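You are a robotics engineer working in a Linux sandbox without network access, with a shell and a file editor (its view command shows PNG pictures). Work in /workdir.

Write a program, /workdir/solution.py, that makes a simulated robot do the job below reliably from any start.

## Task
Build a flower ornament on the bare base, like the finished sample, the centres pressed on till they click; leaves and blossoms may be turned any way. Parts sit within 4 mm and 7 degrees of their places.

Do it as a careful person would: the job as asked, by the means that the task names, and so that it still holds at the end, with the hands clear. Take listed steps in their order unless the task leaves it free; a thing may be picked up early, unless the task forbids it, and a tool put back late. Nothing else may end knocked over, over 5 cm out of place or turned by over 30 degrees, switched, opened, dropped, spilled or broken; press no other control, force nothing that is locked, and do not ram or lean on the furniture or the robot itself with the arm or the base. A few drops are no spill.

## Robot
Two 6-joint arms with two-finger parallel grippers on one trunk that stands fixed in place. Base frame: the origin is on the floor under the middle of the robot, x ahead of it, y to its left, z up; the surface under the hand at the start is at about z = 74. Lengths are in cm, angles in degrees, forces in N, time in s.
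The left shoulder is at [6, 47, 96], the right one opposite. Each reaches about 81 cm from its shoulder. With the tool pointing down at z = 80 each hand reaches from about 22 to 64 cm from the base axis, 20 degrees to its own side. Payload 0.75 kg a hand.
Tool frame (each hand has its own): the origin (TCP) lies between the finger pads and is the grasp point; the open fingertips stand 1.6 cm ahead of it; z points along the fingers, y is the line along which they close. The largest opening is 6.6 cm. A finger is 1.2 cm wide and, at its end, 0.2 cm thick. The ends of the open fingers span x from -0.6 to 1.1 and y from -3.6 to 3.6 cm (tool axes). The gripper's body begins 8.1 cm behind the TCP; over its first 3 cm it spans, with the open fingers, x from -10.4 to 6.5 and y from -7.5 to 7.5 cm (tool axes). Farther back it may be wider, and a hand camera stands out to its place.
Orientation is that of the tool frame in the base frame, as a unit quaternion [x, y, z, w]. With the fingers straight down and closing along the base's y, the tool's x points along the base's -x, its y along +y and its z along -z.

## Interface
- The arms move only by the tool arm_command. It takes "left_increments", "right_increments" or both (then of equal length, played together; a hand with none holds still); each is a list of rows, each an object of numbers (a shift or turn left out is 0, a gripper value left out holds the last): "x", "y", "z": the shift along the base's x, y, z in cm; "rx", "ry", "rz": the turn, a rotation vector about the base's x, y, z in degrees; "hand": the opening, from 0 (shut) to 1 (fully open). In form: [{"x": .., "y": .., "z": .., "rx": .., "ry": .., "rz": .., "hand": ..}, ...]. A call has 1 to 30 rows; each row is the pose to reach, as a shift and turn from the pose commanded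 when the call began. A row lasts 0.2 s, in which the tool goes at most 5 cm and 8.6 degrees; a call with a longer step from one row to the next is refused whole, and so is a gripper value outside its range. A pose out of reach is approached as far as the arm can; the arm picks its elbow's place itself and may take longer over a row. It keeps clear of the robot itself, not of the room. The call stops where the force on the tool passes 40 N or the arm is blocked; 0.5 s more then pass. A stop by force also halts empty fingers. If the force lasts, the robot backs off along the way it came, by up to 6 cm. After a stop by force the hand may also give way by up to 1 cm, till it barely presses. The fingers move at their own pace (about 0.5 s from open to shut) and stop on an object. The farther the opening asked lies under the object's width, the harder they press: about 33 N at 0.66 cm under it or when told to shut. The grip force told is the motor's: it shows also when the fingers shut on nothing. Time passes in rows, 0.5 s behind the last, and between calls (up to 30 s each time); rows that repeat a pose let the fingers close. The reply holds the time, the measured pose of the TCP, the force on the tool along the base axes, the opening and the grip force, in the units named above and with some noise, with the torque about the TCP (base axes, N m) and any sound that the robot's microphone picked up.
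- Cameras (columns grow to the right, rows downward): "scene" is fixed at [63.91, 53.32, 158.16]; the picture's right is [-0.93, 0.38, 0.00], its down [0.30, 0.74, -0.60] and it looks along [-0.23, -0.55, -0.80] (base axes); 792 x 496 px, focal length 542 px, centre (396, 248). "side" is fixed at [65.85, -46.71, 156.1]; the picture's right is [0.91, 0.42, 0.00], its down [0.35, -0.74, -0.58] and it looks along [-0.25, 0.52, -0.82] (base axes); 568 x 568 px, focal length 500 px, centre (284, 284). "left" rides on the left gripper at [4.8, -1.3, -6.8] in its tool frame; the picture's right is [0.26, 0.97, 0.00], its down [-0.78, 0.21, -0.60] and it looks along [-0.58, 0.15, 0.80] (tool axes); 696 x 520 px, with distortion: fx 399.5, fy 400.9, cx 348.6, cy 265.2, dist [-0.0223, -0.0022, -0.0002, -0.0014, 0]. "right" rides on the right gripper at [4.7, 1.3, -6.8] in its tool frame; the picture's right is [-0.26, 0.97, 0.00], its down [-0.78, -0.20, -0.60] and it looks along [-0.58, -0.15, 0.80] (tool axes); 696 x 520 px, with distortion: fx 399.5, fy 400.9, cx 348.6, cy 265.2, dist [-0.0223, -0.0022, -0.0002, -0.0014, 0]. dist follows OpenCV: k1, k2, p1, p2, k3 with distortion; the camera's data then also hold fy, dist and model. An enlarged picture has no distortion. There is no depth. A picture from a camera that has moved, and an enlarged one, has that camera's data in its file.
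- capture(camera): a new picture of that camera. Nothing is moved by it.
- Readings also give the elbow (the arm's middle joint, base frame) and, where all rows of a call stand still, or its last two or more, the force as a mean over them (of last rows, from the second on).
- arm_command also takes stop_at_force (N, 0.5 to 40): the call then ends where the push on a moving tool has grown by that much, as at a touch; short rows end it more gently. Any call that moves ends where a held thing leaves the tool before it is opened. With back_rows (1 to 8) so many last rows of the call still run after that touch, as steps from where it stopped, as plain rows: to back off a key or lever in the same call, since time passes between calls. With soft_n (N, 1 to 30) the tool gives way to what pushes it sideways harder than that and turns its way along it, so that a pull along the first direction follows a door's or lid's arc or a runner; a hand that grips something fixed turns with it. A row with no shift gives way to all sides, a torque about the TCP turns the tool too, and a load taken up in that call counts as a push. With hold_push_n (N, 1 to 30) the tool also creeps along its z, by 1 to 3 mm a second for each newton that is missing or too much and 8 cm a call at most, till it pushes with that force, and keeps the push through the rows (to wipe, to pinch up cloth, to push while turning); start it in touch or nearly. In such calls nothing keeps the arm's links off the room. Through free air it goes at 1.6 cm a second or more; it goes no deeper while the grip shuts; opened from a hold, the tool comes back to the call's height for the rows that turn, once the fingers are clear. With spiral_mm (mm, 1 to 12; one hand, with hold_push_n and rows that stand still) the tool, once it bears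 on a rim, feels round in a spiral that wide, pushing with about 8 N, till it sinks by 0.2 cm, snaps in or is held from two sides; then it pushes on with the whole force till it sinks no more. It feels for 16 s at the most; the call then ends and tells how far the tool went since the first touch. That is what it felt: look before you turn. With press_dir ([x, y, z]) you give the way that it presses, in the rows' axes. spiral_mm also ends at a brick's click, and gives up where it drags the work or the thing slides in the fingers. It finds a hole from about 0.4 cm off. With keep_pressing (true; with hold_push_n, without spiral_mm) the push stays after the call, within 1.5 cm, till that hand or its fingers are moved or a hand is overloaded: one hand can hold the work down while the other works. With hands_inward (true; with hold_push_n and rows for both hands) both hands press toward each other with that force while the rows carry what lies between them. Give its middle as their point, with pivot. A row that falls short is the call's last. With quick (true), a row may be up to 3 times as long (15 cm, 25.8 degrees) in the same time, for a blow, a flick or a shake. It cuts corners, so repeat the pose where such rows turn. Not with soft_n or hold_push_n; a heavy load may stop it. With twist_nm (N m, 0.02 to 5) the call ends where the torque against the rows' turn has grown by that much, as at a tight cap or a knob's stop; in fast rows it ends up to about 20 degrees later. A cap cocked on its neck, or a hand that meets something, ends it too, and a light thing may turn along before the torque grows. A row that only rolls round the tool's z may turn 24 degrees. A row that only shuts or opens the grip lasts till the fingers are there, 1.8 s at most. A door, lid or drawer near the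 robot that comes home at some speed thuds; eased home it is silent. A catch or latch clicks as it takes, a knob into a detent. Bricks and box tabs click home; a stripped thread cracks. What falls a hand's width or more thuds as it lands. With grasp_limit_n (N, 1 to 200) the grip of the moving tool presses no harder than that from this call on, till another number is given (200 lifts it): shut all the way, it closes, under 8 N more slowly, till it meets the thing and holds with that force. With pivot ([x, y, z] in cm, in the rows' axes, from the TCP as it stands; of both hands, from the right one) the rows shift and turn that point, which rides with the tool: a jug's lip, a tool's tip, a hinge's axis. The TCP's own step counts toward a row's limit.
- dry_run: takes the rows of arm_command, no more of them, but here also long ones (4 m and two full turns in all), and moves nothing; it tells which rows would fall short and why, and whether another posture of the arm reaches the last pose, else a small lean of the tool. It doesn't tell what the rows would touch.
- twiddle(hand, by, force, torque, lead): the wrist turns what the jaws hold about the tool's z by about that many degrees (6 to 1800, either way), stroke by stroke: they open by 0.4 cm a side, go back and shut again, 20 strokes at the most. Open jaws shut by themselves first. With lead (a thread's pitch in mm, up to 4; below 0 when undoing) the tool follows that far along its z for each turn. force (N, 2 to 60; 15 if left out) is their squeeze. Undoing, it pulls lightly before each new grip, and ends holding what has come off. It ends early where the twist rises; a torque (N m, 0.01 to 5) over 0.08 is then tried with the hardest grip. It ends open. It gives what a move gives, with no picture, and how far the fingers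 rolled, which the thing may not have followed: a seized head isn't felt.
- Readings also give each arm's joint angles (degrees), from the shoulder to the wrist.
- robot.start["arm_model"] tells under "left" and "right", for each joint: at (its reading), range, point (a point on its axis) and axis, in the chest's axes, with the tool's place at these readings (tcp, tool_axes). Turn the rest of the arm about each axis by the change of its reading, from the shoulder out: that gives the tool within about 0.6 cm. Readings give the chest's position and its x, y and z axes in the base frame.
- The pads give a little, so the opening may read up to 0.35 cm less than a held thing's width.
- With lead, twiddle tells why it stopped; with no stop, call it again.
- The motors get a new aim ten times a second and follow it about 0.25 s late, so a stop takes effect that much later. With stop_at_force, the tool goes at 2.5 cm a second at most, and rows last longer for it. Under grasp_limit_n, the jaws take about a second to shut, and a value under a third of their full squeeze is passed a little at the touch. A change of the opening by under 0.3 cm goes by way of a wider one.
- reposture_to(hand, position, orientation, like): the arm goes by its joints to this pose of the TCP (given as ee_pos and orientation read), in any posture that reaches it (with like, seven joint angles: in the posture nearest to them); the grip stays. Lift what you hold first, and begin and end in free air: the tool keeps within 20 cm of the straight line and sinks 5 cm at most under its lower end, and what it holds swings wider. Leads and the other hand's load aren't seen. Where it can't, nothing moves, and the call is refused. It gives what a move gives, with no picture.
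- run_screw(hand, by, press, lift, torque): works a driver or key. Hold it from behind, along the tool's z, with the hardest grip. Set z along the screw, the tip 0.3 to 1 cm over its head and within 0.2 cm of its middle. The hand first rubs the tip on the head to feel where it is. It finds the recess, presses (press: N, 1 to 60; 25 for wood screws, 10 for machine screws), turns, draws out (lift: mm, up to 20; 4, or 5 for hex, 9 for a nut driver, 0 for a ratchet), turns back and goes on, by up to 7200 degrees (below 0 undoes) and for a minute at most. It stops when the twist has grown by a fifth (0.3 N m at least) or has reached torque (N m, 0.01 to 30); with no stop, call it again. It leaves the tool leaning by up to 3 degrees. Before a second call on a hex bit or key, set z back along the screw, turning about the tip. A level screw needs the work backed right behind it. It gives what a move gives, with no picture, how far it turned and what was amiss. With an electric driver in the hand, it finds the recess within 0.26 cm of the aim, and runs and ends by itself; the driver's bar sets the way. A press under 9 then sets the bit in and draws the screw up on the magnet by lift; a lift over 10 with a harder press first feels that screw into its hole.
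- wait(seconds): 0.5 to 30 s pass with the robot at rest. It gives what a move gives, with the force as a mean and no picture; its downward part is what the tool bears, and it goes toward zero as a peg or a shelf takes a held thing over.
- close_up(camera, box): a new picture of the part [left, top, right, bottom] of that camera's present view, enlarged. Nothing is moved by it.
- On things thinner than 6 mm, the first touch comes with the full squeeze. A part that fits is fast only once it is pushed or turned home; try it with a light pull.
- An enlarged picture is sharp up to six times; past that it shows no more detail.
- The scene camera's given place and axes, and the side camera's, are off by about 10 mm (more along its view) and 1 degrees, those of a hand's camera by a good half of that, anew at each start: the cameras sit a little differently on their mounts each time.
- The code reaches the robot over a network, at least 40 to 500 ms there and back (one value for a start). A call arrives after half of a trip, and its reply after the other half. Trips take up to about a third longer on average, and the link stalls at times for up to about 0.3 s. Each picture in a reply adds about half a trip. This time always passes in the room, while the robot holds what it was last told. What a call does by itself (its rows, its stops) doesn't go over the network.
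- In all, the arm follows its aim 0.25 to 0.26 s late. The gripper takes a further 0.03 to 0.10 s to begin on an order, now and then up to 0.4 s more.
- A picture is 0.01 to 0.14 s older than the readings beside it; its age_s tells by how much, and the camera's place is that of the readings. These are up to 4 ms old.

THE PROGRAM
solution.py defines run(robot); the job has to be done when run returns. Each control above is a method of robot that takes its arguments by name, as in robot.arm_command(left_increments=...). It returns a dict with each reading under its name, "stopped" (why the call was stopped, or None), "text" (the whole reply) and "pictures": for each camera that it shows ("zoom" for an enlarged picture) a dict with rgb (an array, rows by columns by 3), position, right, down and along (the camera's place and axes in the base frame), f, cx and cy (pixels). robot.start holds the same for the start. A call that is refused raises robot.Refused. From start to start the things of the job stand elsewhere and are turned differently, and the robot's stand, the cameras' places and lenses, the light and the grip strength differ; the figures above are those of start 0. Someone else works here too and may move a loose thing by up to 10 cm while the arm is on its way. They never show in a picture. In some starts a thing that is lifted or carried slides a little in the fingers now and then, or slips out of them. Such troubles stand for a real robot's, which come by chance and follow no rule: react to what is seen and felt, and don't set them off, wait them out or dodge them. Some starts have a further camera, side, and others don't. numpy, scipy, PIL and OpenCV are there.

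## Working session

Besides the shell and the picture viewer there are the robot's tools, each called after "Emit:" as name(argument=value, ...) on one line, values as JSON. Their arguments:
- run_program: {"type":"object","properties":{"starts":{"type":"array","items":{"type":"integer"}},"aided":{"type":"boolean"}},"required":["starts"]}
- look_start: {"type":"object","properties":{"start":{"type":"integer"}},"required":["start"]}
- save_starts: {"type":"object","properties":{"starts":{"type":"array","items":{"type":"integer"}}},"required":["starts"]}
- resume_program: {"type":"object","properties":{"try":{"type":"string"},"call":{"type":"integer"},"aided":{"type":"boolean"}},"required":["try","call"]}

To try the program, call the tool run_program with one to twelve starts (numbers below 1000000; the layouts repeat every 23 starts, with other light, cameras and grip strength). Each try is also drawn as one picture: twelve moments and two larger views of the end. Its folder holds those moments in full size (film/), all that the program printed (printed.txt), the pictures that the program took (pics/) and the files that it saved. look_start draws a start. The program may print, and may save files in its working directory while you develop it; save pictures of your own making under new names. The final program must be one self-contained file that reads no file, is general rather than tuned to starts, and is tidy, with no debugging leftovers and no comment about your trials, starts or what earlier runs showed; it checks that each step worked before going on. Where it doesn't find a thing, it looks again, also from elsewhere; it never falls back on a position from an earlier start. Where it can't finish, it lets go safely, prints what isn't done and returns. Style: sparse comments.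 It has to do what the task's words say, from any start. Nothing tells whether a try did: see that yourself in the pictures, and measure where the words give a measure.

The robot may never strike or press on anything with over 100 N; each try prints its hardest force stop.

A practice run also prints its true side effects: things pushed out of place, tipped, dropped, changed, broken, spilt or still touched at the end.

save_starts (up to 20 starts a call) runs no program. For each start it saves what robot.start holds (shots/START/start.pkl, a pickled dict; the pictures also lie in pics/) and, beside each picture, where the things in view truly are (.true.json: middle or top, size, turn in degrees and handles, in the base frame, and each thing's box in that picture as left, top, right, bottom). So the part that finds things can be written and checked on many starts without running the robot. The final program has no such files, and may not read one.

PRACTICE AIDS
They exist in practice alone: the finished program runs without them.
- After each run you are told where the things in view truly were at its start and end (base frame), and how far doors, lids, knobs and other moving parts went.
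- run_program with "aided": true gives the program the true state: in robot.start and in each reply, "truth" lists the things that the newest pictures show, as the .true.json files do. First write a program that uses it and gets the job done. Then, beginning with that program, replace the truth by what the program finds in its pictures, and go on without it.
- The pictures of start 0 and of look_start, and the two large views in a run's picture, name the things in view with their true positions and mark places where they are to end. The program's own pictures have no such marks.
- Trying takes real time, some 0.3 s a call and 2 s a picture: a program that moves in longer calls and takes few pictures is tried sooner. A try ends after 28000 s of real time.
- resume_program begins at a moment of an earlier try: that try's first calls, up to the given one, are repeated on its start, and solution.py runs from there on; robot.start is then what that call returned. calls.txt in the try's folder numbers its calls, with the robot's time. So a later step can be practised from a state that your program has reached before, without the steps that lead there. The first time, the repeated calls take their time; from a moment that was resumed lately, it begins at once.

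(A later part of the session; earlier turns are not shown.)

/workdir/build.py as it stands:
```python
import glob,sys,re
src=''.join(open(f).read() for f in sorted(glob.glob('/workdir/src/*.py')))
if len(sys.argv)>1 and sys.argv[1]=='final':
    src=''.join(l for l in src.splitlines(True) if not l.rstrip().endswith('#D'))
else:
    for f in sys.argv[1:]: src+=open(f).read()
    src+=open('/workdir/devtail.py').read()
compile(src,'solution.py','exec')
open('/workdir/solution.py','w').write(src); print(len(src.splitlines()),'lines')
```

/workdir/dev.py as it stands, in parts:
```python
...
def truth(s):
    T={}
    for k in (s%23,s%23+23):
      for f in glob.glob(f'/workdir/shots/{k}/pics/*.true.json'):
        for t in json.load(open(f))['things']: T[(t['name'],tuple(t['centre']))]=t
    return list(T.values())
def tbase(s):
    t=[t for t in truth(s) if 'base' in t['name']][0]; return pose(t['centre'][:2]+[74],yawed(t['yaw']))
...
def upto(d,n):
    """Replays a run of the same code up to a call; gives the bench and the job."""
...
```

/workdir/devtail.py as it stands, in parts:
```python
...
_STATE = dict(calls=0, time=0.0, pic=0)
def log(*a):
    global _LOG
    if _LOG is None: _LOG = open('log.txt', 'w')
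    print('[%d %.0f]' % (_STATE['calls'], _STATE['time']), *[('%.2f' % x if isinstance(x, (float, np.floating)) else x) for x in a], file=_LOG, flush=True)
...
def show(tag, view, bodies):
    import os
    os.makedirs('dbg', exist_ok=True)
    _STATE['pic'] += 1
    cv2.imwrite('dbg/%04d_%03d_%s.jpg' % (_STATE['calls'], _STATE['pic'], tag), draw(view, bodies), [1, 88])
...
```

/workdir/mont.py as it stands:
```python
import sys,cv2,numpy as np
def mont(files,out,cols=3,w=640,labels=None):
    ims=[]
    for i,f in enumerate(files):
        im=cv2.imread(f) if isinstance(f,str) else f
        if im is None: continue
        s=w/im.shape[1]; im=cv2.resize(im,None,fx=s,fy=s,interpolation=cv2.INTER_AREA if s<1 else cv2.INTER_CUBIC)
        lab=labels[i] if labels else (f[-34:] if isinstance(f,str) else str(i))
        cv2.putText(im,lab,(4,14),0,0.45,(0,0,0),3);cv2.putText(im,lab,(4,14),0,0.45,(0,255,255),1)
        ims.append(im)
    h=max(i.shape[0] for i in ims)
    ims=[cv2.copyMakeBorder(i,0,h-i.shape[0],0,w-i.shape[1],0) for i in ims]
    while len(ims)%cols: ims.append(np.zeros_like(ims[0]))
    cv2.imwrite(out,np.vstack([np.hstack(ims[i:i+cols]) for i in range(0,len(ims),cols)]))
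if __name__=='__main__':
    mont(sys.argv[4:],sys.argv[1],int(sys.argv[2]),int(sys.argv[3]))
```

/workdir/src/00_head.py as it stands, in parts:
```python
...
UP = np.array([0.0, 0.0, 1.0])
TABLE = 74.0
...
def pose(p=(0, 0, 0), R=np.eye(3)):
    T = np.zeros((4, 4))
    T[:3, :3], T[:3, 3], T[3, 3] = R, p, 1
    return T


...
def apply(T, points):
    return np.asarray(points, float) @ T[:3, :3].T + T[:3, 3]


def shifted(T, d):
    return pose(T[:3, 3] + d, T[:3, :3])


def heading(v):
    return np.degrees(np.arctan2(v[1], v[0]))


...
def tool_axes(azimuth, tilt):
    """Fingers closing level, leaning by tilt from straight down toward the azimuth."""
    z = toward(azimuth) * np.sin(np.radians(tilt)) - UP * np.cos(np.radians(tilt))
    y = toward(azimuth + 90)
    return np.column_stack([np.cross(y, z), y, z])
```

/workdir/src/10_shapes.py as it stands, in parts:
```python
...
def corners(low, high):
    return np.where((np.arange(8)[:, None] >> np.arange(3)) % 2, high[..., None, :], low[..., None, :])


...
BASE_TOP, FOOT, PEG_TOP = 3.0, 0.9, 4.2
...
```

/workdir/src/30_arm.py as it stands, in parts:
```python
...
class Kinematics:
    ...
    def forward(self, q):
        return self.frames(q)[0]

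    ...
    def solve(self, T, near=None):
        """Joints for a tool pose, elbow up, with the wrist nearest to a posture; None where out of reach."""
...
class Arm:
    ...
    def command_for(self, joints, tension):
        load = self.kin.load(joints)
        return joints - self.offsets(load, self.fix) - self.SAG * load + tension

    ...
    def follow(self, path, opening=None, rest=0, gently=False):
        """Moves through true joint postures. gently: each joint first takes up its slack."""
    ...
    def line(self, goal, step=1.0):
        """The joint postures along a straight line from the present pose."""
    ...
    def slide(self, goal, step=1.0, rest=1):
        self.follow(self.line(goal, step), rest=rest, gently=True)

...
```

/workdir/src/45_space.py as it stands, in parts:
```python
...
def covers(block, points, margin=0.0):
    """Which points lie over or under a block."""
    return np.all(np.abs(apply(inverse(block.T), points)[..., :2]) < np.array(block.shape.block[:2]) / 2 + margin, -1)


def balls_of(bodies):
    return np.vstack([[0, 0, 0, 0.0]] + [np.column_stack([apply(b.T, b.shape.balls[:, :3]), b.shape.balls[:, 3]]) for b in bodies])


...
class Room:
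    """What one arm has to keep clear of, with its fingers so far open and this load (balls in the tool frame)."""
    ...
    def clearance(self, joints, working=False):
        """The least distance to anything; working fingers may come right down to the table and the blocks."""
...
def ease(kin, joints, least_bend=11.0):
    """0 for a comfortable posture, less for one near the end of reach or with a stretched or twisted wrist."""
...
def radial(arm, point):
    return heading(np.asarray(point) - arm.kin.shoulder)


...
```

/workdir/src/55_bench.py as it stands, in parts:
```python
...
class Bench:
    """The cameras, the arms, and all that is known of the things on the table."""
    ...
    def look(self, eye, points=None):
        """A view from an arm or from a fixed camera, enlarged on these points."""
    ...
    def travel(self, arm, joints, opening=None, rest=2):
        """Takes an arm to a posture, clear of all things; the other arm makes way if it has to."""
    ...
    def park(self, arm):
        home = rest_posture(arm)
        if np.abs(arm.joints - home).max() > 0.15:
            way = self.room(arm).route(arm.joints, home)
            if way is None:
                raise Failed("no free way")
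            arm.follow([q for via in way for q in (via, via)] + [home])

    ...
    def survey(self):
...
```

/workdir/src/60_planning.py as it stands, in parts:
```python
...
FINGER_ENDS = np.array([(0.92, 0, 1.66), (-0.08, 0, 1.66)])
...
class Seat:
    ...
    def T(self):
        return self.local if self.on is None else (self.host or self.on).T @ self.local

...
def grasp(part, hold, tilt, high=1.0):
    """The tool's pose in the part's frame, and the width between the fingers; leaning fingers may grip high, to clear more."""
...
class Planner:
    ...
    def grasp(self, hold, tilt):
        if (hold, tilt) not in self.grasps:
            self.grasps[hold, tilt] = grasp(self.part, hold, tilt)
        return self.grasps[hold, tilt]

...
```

```bash
cd /workdir && cat src/50_finding.py; ls runs/025_start45 runs/025_start45/film
```

```text
# ---------------------------------------------------------------- finding things in a view

def table_grid(step, far=78.0):
    x, y = np.meshgrid(np.arange(15, far, step), np.arange(-45, 45, step), indexing="ij")
    return np.stack([x, y, np.full(x.shape, TABLE)], -1)


def laid_out(view, image, points):
    """What a picture shows at a grid of points, and which of them it has in view."""
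    uv, depth = view.project(points)
    seen = view.inside(uv, 2) & (depth > 3)
    return pick_pixels(image, uv) * seen, seen


def peaks(score, least, apart, most):
    score, found = score.copy(), []
    while len(found) < most and score.max() > least:
        i, j = np.unravel_index(np.argmax(score), score.shape)
        found.append((i, j))
        cv2.circle(score, (int(j), int(i)), int(apart), -1.0, -1)
    return found


def frame_mean(values, seen, inner, outer):
    """The mean of what is seen between two squares round each cell, with these half widths in cells."""
    def total(layer, half):
        return cv2.boxFilter(np.float32(layer), -1, (2 * half + 1,) * 2, normalize=False, borderType=cv2.BORDER_CONSTANT) if half else 0
    area = (2 * outer + 1) ** 2 - (inner > 0) * (2 * inner + 1) ** 2
    return (total(values * seen, outer) - total(values * seen, inner)) / np.maximum(total(seen, outer) - total(seen, inner), 0.5 * area)


def bar_guesses(view, colour, length, width, height):
    """Rough poses of the long things of this colour and size that lie in a view, clear of its blockers."""
    step = 0.5 if width > 4 else 0.25
    grid, n = table_grid(step, 98) + 0.65 * height * UP, int((length / 2 + 4) / step)
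    like = laid_out(view, view.likeness(colour), grid)[0]
    eye, lit = view.camera.T[:3, 3], like > 0.2
    like[lit] *= ~hidden(view, None, grid[lit] + (eye - grid[lit]) * BASE_TOP / (eye[2] - TABLE))
    around, yaws, scores = np.moveaxis(np.mgrid[-n:n + 1, -n:n + 1], 0, -1) * step, np.arange(0, 180, 5), []
    for yaw in yaws:
        out = (np.abs(around @ yawed(yaw)[:2, :2]) - [length / 2, width / 2]).max(-1)
        top, rim = out < 0, (out > 2 * step) & (out < 6 * step)
        scores.append(cv2.filter2D(like, -1, np.float32(top / top.sum() - 0.7 * rim / rim.sum()), borderType=cv2.BORDER_CONSTANT))
    best, score, found = np.argmax(scores, 0), np.max(scores, 0), []
    while score.max() > 0.25 and len(found) < 3:
        k = np.unravel_index(np.argmax(score), score.shape)
        found.append(pose([*grid[k][:2], TABLE], yawed(yaws[best[k]])))
        score[np.all(np.abs(apply(inverse(found[-1]), grid)[..., :2]) < [0.85 * length, max(width, 3)], -1)] = 0
    return found


def slab_guesses(view):
    view = copy.copy(view)
    view.blockers = []
    return bar_guesses(view, "clay", *BASE.block)


def on_table(T):
    return pose([*T[:2, 3], TABLE], yawed(heading(T[:3, 0])))


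def colour_at(view, image, points):
    values, seen = laid_out(view, image, np.asarray(points)[None])
    return float(values.sum() / max(seen.sum(), 1))


def hole_darkness(view, T):
    spots = np.vstack([ring(0.25, BASE_TOP, *hole, n=6) for hole, _, _ in FLOWERS])
    return -colour_at(view, np.log(view.rgb.max(2) + 0.02), apply(T, spots))


def bloom(view, T):
    """How much of the finished flowers shows on a slab at this pose."""
    return np.mean([colour_at(view, view.likeness(colour), apply(T, ring(1.9, FOOT + length - 1, *hole)))
                    for hole, length, colour in FLOWERS if colour != "white"])


def spots_of(view, kind, colour, length):
    """Poses on the table where the colour stands out in a patch of the part's size."""
    if length:
        return bar_guesses(view, colour, length, 1.2, 1.1)
    inner, outer = {"blossom": (7, 13), "leaf": (4, 11), "heart": (5, 11), "centre": (2, 7)}[kind]
    grid = table_grid(0.25) + 0.7 * UP
    like, seen = laid_out(view, view.likeness(colour), grid)
    rays = grid - view.camera.T[:3, 3]
    far = np.linalg.norm(rays, axis=2)
    seen &= (rays[..., 2] < -0.3 * far) & (view.f > 4 * far)

    def contrast(layer):
        return frame_mean(layer, seen, 0, inner) - frame_mean(layer, seen, outer, outer + 3)

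    if colour == "white":
        light = np.log(laid_out(view, view.rgb.min(2), grid)[0] + 0.02) + 0.7
        lit_around = np.max([np.roll(frame_mean(light, seen, 0, 3), np.int32(17 * toward(a)[:2]), (0, 1)) for a in range(0, 360, 45)], 0)
        score = (frame_mean(like, seen, 0, inner) > 0.4) * (1.5 * contrast(light) + frame_mean(light, seen, 0, inner) - lit_around)
    else:
        score = contrast(like)
    return [pose(grid[k] - 0.7 * UP) for k in peaks(score * seen, 0.33, outer, 3 if kind == "blossom" else 8)]


def stem_spots(views):
    """Places where most views show something green and upright."""
    grid, votes, count = table_grid(0.25), 0, 0.4
    for view in views:
        levels = [laid_out(view, view.likeness("green"), grid + z * UP) for z in np.linspace(BASE_TOP + 0.5, 8.3, 5)]
        seen = np.all([s for _, s in levels], 0)
        votes, count = votes + seen * np.mean([like for like, _ in levels], 0) ** 2, count + seen
        view.cache.clear()
    return [grid[k] for k in peaks(cv2.GaussianBlur(np.float32(votes / count), (0, 0), 1.5), 0.3, 13, 12)]


def varied(options, count):
    """Of (worth, direction, thing), a few things of high worth whose directions differ."""
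    chosen = []
    while options and len(chosen) < count:
        _, taken, best = max(options, key=lambda option: option[0])
        chosen.append(best)
        options = [(worth * (1 - 0.8 * np.exp(-(wrap(side - taken, 180) / 20) ** 2)), side, thing)
                   for worth, side, thing in options if thing is not best]
    return chosen


def views_round(views, spot):
    """A few views that show a stem at this spot large, and from different sides."""
    options = []
    for view in views:
        uv, depth = view.project(spot + np.outer([BASE_TOP, 16], UP))
        if view.inside(uv, 5).all() and depth.min() > 5:
            options.append((flat(uv[0] - uv[1]) ** 0.5, heading(spot - view.camera.T[:3, 3]), view))
    return varied(options, 5)


def all_turns(part, step=12):
    return np.arange(-PERIOD[part.kind] / 2, PERIOD[part.kind] / 2, step) if PERIOD[part.kind] else (0,)


def mean_agreement(views, body, around=None):
    """The agreement over several views, and the longest stretch of outline that one of them shows."""
    shares, lengths = np.transpose([agreement(view, body, around) for view in views])
    return float(shares @ lengths / (lengths.sum() + 1e-6)), float(lengths.max())


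def likelihood(view, part):
    """How sure it is that a view shows this part just here, from 0 to 1."""
    share, length = agreement(view, part)
    if part.kind == "centre":
        top = apply(part.T, np.vstack([ring(0.2, 1.3, n=4), ring(0.7, 1.1, n=8)]))
        share *= ramp(colour_at(view, np.maximum(view.likeness("yellow"), view.likeness("glare")), top), 0.5, 0.9)
    return share * min(1, length / (4 * part.shape.radius))


def attitudes(kind):
    """How a part may lie after a fall."""
    if kind == "stem":
        return [yawed(end) @ turn([0, np.radians(lean), 0]) for end in (0, 180) for lean in (88, 73, 103)]
    leans, step = ((90,), 15) if kind == "centre" else ((25, 50, 75), 45)
    return [np.eye(3)] + [turn(np.radians(lean) * toward(a)) for lean in leans for a in range(0, 360, step)]


def recognise(view, sort, poses):
    """The part that fits best near one of these poses, with its score; lying flat is taken to be likelier."""
    parts = [Part(*sort, T) for T in poses]
    values = {part: scan(view, part, 1.3, all_turns(part)) - 0.1 * part.awry for part in parts}
    for part in sorted(parts, key=values.get)[-4:]:
        if values[part] > 0.3:
            fit([(view, part)], (0.5, 0.4)[:2 * part.awry] + (0.3, 0.2, 0.12, 0.08))
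            px = view.f / view.project(part.middle)[1]
            part.score = likelihood(view, part) * min(1, 0.5 + px / 22) * (1 - 0.07 * part.awry)
    part = max(parts, key=lambda part: part.score)  #D
    log("  spot", part, part.middle, heading(part.T[:3, 0]), angle_between(part.T[:3, 2], UP), view.f / view.project(part.middle)[1], part.score)  #D
    return max(parts, key=lambda part: part.score)
runs/025_start45:
calls.txt
dbg
film
film.png
log.txt
pics
printed.txt
rec.pkl
solution.py

runs/025_start45/film:
00_0s.png
01_38s.png
02_78s.png
03_155s.png
04_220s.png
05_324s.png
06_505s.png
07_707s.png
08_927s.png
09_1085s.png
10_1271s.png
11_1444s.png
```

```bash
cd /workdir && cat > t29.py <<'EOF'
from dev import *
b,j=upto('025_start45',54)
print(b.base.T[:3,3],heading(b.base.T[:3,0]), 'true',tbase(45)[:3,3],heading(tbase(45)[:3,0]))
p=[p for p in b.parts if p.kind=='centre' and p.T[0,3]>63][0]
print([ (t['name'],t['centre']) for t in truth(45) if 'centre' in t['name']])
for arm in b.arms:
    room=b.room(arm,3.3,[p],alone=True); print(arm.hand, np.degrees(arm.kin.limits[1]), arm.kin.upper, arm.kin.fore, arm.kin.hand)
    for tilt in range(20,60,3):
        row=[]
        for side in (-20,-10,0,10,20):
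            ins,w=grasp(p,(radial(arm,p.T[:3,3])+side-heading(p.T[:3,0]),0,0),tilt); q=arm.kin.solve(p.T@ins)
            if q is None: row.append('   ----   '); continue
            row.append('sh%.1f cmd%.1f el%.0f gap%.2f'%(np.degrees(q[1]),np.degrees(arm.command_for(q,0*q)[1]),np.degrees(q[2]-arm.kin.kink),room.clearance(q,True)))
        print(tilt,' | '.join(row))
EOF
python3 t29.py 2>&1 | tail -40
```

```text
[ 52.01 -10.21  74.  ] -89.91506266261719 true [ 51.3 -10.5  74. ] -90.0
[('flower centre', [64.3, -4.7, 74.7])]
left [-104.   70.] 30.58557830089207 30.002149922963856 19.97511952404791
20    ----    |    ----    |    ----    |    ----    |    ----   
23    ----    |    ----    |    ----    |    ----    |    ----   
26    ----    |    ----    |    ----    |    ----    |    ----   
29    ----    |    ----    |    ----    |    ----    |    ----   
32    ----    |    ----    |    ----    |    ----    |    ----   
35    ----    |    ----    |    ----    |    ----    |    ----   
38    ----    |    ----    |    ----    |    ----    |    ----   
41    ----    |    ----    |    ----    |    ----    |    ----   
44    ----    |    ----    |    ----    |    ----    |    ----   
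47    ----    |    ----    |    ----    |    ----    |    ----   
50    ----    |    ----    |    ----    |    ----    |    ----   
53    ----    |    ----    |    ----    |    ----    |    ----   
56    ----    |    ----    |    ----    |    ----    |    ----   
59    ----    |    ----    |    ----    |    ----    |    ----   
right [-104.   70.] 30.588115339131303 30.00336814426007 19.974290976152318
20    ----    |    ----    |    ----    |    ----    |    ----   
23    ----    |    ----    |    ----    |    ----    |    ----   
26    ----    |    ----    |    ----    |    ----    |    ----   
29    ----    |    ----    |    ----    |    ----    |    ----   
32    ----    |    ----    |    ----    |    ----    |    ----   
35    ----    |    ----    |    ----    |    ----    |    ----   
38    ----    |    ----    |    ----    |    ----    |    ----   
41    ----    | sh73.8 cmd71.6 el19 gap0.20 | sh72.5 cmd70.3 el22 gap0.20 | sh73.8 cmd71.6 el19 gap0.20 |    ----   
44 sh74.7 cmd72.5 el18 gap-0.30 | sh71.0 cmd68.8 el26 gap-0.30 | sh69.9 cmd67.7 el28 gap-0.30 | sh71.0 cmd68.8 el26 gap-0.30 | sh74.7 cmd72.5 el18 gap-0.30
47 sh72.3 cmd70.1 el25 gap-0.81 | sh69.1 cmd67.0 el32 gap-0.81 | sh68.2 cmd66.0 el33 gap-0.81 | sh69.1 cmd67.0 el32 gap-0.81 | sh72.3 cmd70.1 el25 gap-0.68
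50 sh70.8 cmd68.6 el30 gap-1.33 | sh67.9 cmd65.8 el36 gap-1.33 | sh67.1 cmd64.9 el38 gap-1.33 | sh67.9 cmd65.8 el36 gap-1.33 | sh70.8 cmd68.6 el30 gap-0.75
53 sh69.9 cmd67.7 el33 gap-1.85 | sh67.2 cmd65.0 el39 gap-1.86 | sh66.3 cmd64.2 el41 gap-1.86 | sh67.2 cmd65.0 el39 gap-1.86 | sh69.9 cmd67.7 el33 gap-0.80
56 sh69.4 cmd67.2 el36 gap-2.39 | sh66.7 cmd64.6 el42 gap-2.39 | sh65.9 cmd63.8 el44 gap-2.39 | sh66.8 cmd64.6 el42 gap-2.00 | sh69.4 cmd67.2 el36 gap-0.84
59 sh69.2 cmd67.0 el39 gap-2.78 | sh66.6 cmd64.5 el44 gap-2.78 | sh65.8 cmd63.7 el46 gap-2.78 | sh66.6 cmd64.5 el44 gap-2.03 | sh69.2 cmd67.1 el39 gap-0.86
```

```bash
cd /workdir && cat > x8.py <<'EOF'


def run(robot):
    bench = Bench(robot)
    bench.survey()
    for arm in bench.arms:
        # shoulder limit, hand level and high
        az = np.radians(-8 if arm.hand == "left" else 8)
        q = np.array([arm.kin.side * az, np.radians(62), np.radians(40), 0, np.radians(-20), 0])
        log(arm.hand, "clear", bench.room(arm).clearance(q), arm.kin.forward(q)[:3, 3])
        bench.travel(arm, q)
        for sh in (66, 68, 69, 70, 71, 72, 73, 74, 75, 72, 70, 68):
            q2 = q.copy(); q2[1] = np.radians(sh)
            if bench.room(arm).clearance(q2) < 2: log("near"); continue
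            try:
                arm.follow([q2], rest=2)
            except (Failed, robot.Refused) as e:
                log("stop", e)
            log(arm.hand, "want", sh, "cmd", np.degrees(arm.command_for(q2, arm.tension)), "read", np.degrees(arm.q), "true", np.degrees(arm.joints), arm.force, _STATE['last']['text'].splitlines()[0][:150])
        bench.park(arm)
    arm = bench.arms[1]
    for tilt in (46, 52):
        best = None
        for x, y, side in itertools.product(np.arange(-12, 13, 2), (7, 8, 9, -7, -8, -9), (0, 20, -20)):
            spot = apply(bench.base.T, [x, y, 0])
            R = tool_axes(radial(arm, spot) + side, tilt)
            T = pose(spot + 3.5 * UP, R)
            cam = apply(T, [5.4, 1.35 * arm.kin.side, -7.6])
            q = arm.kin.solve(T)
            if ease(arm.kin, q) < -2 or not covers(bench.base, cam, -2.2): continue
            others = balls_of(bench.parts + bench.pegs + bench.sample)
            room = Room(arm, [bench.stand] + bench.parts + bench.pegs + bench.sample + [bench.rack], np.zeros((0, 4)), 2.0)
            low = shifted(T, (TABLE + BASE_TOP + 1.35 - 1.0 - cam[2]) * UP)
            ql = arm.kin.solve(low)
            if ease(arm.kin, ql) < -3: continue
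            v = room.clearance(ql, True)
            if best is None or v > best[0]: best = (v, T, cam)
        if best is None or best[0] < 0.2:
            log("no place", tilt, best); continue
        v, T, cam = best
        log("tilt", tilt, v, T[:3, 3], cam)
        T0 = shifted(T, (TABLE + BASE_TOP + 1.35 - cam[2]) * UP)
        bench.travel(arm, arm.kin.solve(shifted(T0, 2.5 * UP)), 2.0)
        view = bench.look(arm)
        for gap in np.arange(0.8, -1.35, -0.15):
            try:
                arm.follow(arm.line(shifted(T0, gap * UP), 0.3), rest=2)
            except Failed as e:
                log("stop", e); break
            c = apply(arm.T, [5.4, 1.35 * arm.kin.side, -7.6])
            log("gap want %.2f is %.2f tip %.2f" % (gap, c[2] - TABLE - BASE_TOP - 1.35, apply(arm.T, FINGER_ENDS[0])[2] - TABLE), arm.force)
        for name in bench.fixed:
            show("touch", bench.look(name, cam + corners(-8 * np.ones(3), 8 * np.ones(3))), [])
        arm.slide(shifted(arm.T, 4 * UP))
        bench.park(arm)
EOF
python3 build.py x8.py
```

```text
2635 lines
```

Emit:
run_program(starts=[45,27,3], aided=true)

```text
start 45: the program ran to its end; ended at 214 s after 123 calls; force stops 1, the hardest at 40 N; side effects: none; picture: runs/026_start45/film.png
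truly, at the start (base frame, cm): bare clay base middle [51.3, -10.5, 76.2], turned -90.0 degrees; short stem middle [28.1, 9.6, 80.7], turned -84.0 degrees; clay leaf pair middle [34.2, -27.0, 74.5], turned 10.0 degrees; pink clay blossom middle [30.1, -0.2, 74.5], turned -100.0 degrees; tallest stem middle [38.9, 10.7, 82.7], turned -84.0 degrees; clay leaf pair middle [34.5, -11.4, 74.5], turned 29.0 degrees; blue clay blossom middle [30.5, -19.6, 74.5], turned -21.0 degrees; shortest stem middle [33.5, 10.2, 79.7], turned -84.0 degrees; clay leaf pair middle [64.3, -11.7, 74.5], turned -26.0 degrees; white clay blossom middle [60.8, -34.2, 74.5], turned -162.0 degrees; tall stem middle [44.3, 11.3, 81.7], turned -84.0 degrees; clay leaf pair middle [37.1, -35.3, 74.5], turned 159.0 degrees; purple clay blossom middle [49.6, -31.1, 74.5], turned 29.0 degrees; red heart bead middle [67.0, -21.6, 74.6], turned 28.0 degrees; orange heart bead middle [40.2, -20.3, 74.6], turned 15.0 degrees; flower centre middle [64.3, -4.7, 74.7], turned -38.0 degrees
truly, at the end (base frame, cm): bare clay base middle [51.2, -10.6, 76.2], turned -90.0 degrees; short stem middle [28.1, 9.6, 80.7], turned -84.0 degrees; clay leaf pair middle [34.2, -27.0, 74.5], turned 10.0 degrees; pink clay blossom middle [30.1, -0.2, 74.5], turned -100.0 degrees; tallest stem middle [38.9, 10.7, 82.7], turned -84.0 degrees; clay leaf pair middle [34.5, -11.4, 74.5], turned 29.0 degrees; blue clay blossom middle [30.5, -19.6, 74.5], turned -21.0 degrees; shortest stem middle [33.5, 10.2, 79.7], turned -84.0 degrees; clay leaf pair middle [64.3, -11.7, 74.5], turned -26.0 degrees; white clay blossom middle [60.8, -34.2, 74.5], turned -162.0 degrees; tall stem middle [44.3, 11.3, 81.7], turned -84.0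 degrees; clay leaf pair middle [37.1, -35.3, 74.5], turned 159.0 degrees; purple clay blossom middle [49.6, -31.1, 74.5], turned 29.0 degrees; red heart bead middle [67.0, -21.6, 74.6], turned 28.0 degrees; orange heart bead middle [40.2, -20.3, 74.6], turned 15.0 degrees; flower centre middle [64.3, -4.7, 74.7], turned -38.0 degrees

start 27: the program ran to its end; ended at 209 s after 110 calls; force stops 0; side effects: none; picture: runs/026_start27/film.png
truly, at the start (base frame, cm): bare clay base middle [50.5, -0.2, 76.2], turned -89.0 degrees; short stem middle [35.4, 18.8, 80.7], turned -93.0 degrees; clay leaf pair middle [35.6, 12.2, 74.5], turned 4.0 degrees; pink clay blossom middle [47.6, 25.7, 74.5], turned 89.0 degrees; tallest stem middle [46.2, 18.2, 82.7], turned -93.0 degrees; clay leaf pair middle [54.1, -24.8, 74.5], turned -124.0 degrees; blue clay blossom middle [36.4, -14.3, 74.5], turned -171.0 degrees; shortest stem middle [40.8, 18.5, 79.7], turned -93.0 degrees; clay leaf pair middle [37.9, -2.5, 74.5], turned 158.0 degrees; white clay blossom middle [65.8, -7.2, 74.5], turned 8.0 degrees; tall stem middle [51.6, 17.9, 81.7], turned -93.0 degrees; clay leaf pair middle [68.7, -22.8, 74.5], turned -3.0 degrees; purple clay blossom middle [46.4, -25.4, 74.5], turned -2.0 degrees; red heart bead middle [27.7, -13.2, 74.6], turned -127.0 degrees; orange heart bead middle [27.6, -3.2, 74.6], turned -172.0 degrees; flower centre middle [57.8, 22.3, 74.7], turned -102.0 degrees
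truly, at the end (base frame, cm): bare clay base middle [49.7, -0.5, 76.2], turned -91.0 degrees; short stem middle [35.4, 18.8, 80.7], turned -93.0 degrees; clay leaf pair middle [35.6, 12.2, 74.5], turned 4.0 degrees; pink clay blossom middle [47.6, 25.7, 74.5], turned 89.0 degrees; tallest stem middle [46.2, 18.2, 82.7], turned -93.0 degrees; clay leaf pair middle [54.1, -24.8, 74.5], turned -124.0 degrees; blue clay blossom middle [36.4, -14.3, 74.5], turned -171.0 degrees; shortest stem middle [40.8, 18.5, 79.7], turned -93.0 degrees; clay leaf pair middle [37.9, -2.5, 74.5], turned 158.0 degrees; white clay blossom middle [65.8, -7.2, 74.5], turned 8.0 degrees; tall stem middle [51.6, 17.9, 81.7], turned -93.0 degrees; clay leaf pair middle [68.7, -22.8, 74.5], turned -3.0 degrees; purple clay blossom middle [46.4, -25.4, 74.5], turned -2.0 degrees; red heart bead middle [27.7, -13.2, 74.6], turned -127.0 degrees; orange heart bead middle [27.6, -3.2, 74.6], turned -172.0 degrees; flower centre middle [57.8, 22.3, 74.7], turned -102.0 degrees

start 3: the program ran to its end; ended at 277 s after 165 calls; force stops 0; side effects: none; picture: runs/026_start3/film.png
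truly, at the start (base frame, cm): bare clay base middle [56.2, -5.1, 76.2], turned -114.0 degrees; short stem middle [30.8, 13.9, 80.7], turned -91.0 degrees; clay leaf pair middle [34.9, 22.0, 74.5], turned 63.0 degrees; pink clay blossom middle [25.7, 22.8, 74.5], turned 70.0 degrees; tallest stem middle [41.6, 13.7, 82.7], turned -91.0 degrees; clay leaf pair middle [27.0, -15.1, 74.5], turned -21.0 degrees; blue clay blossom middle [23.0, 0.1, 74.5], turned 16.0 degrees; shortest stem middle [36.2, 13.8, 79.7], turned -91.0 degrees; clay leaf pair middle [32.4, -4.0, 74.5], turned 108.0 degrees; white clay blossom middle [68.3, -25.9, 74.5], turned -27.0 degrees; tall stem middle [47.0, 13.6, 81.7], turned -91.0 degrees; clay leaf pair middle [32.6, -23.2, 74.5], turned -40.0 degrees; purple clay blossom middle [54.9, -27.4, 74.5], turned 164.0 degrees; red heart bead middle [44.3, -25.9, 74.6], turned -82.0 degrees; orange heart bead middle [40.3, -9.3, 74.6], turned 73.0 degrees; flower centre middle [19.7, 10.0, 74.7], turned -83.0 degrees
truly, at the end (base frame, cm): bare clay base middle [55.2, -5.4, 76.2], turned -115.0 degrees; short stem middle [30.8, 13.9, 80.7], turned -91.0 degrees; clay leaf pair middle [34.9, 22.0, 74.5], turned 63.0 degrees; pink clay blossom middle [25.7, 22.8, 74.5], turned 70.0 degrees; tallest stem middle [41.6, 13.7, 82.7], turned -91.0 degrees; clay leaf pair middle [27.0, -15.1, 74.5], turned -21.0 degrees; blue clay blossom middle [23.0, 0.1, 74.5], turned 16.0 degrees; shortest stem middle [36.2, 13.8, 79.7], turned -91.0 degrees; clay leaf pair middle [32.4, -4.0, 74.5], turned 108.0 degrees; white clay blossom middle [68.3, -25.9, 74.5], turned -27.0 degrees; tall stem middle [47.0, 13.6, 81.7], turned -91.0 degrees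; clay leaf pair middle [32.6, -23.2, 74.5], turned -40.0 degrees; purple clay blossom middle [54.9, -27.4, 74.5], turned 164.0 degrees; red heart bead middle [44.3, -25.9, 74.6], turned -82.0 degrees; orange heart bead middle [40.3, -9.3, 74.6], turned 73.0 degrees; flower centre middle [19.7, 10.0, 74.7], turned -83.0 degrees
```

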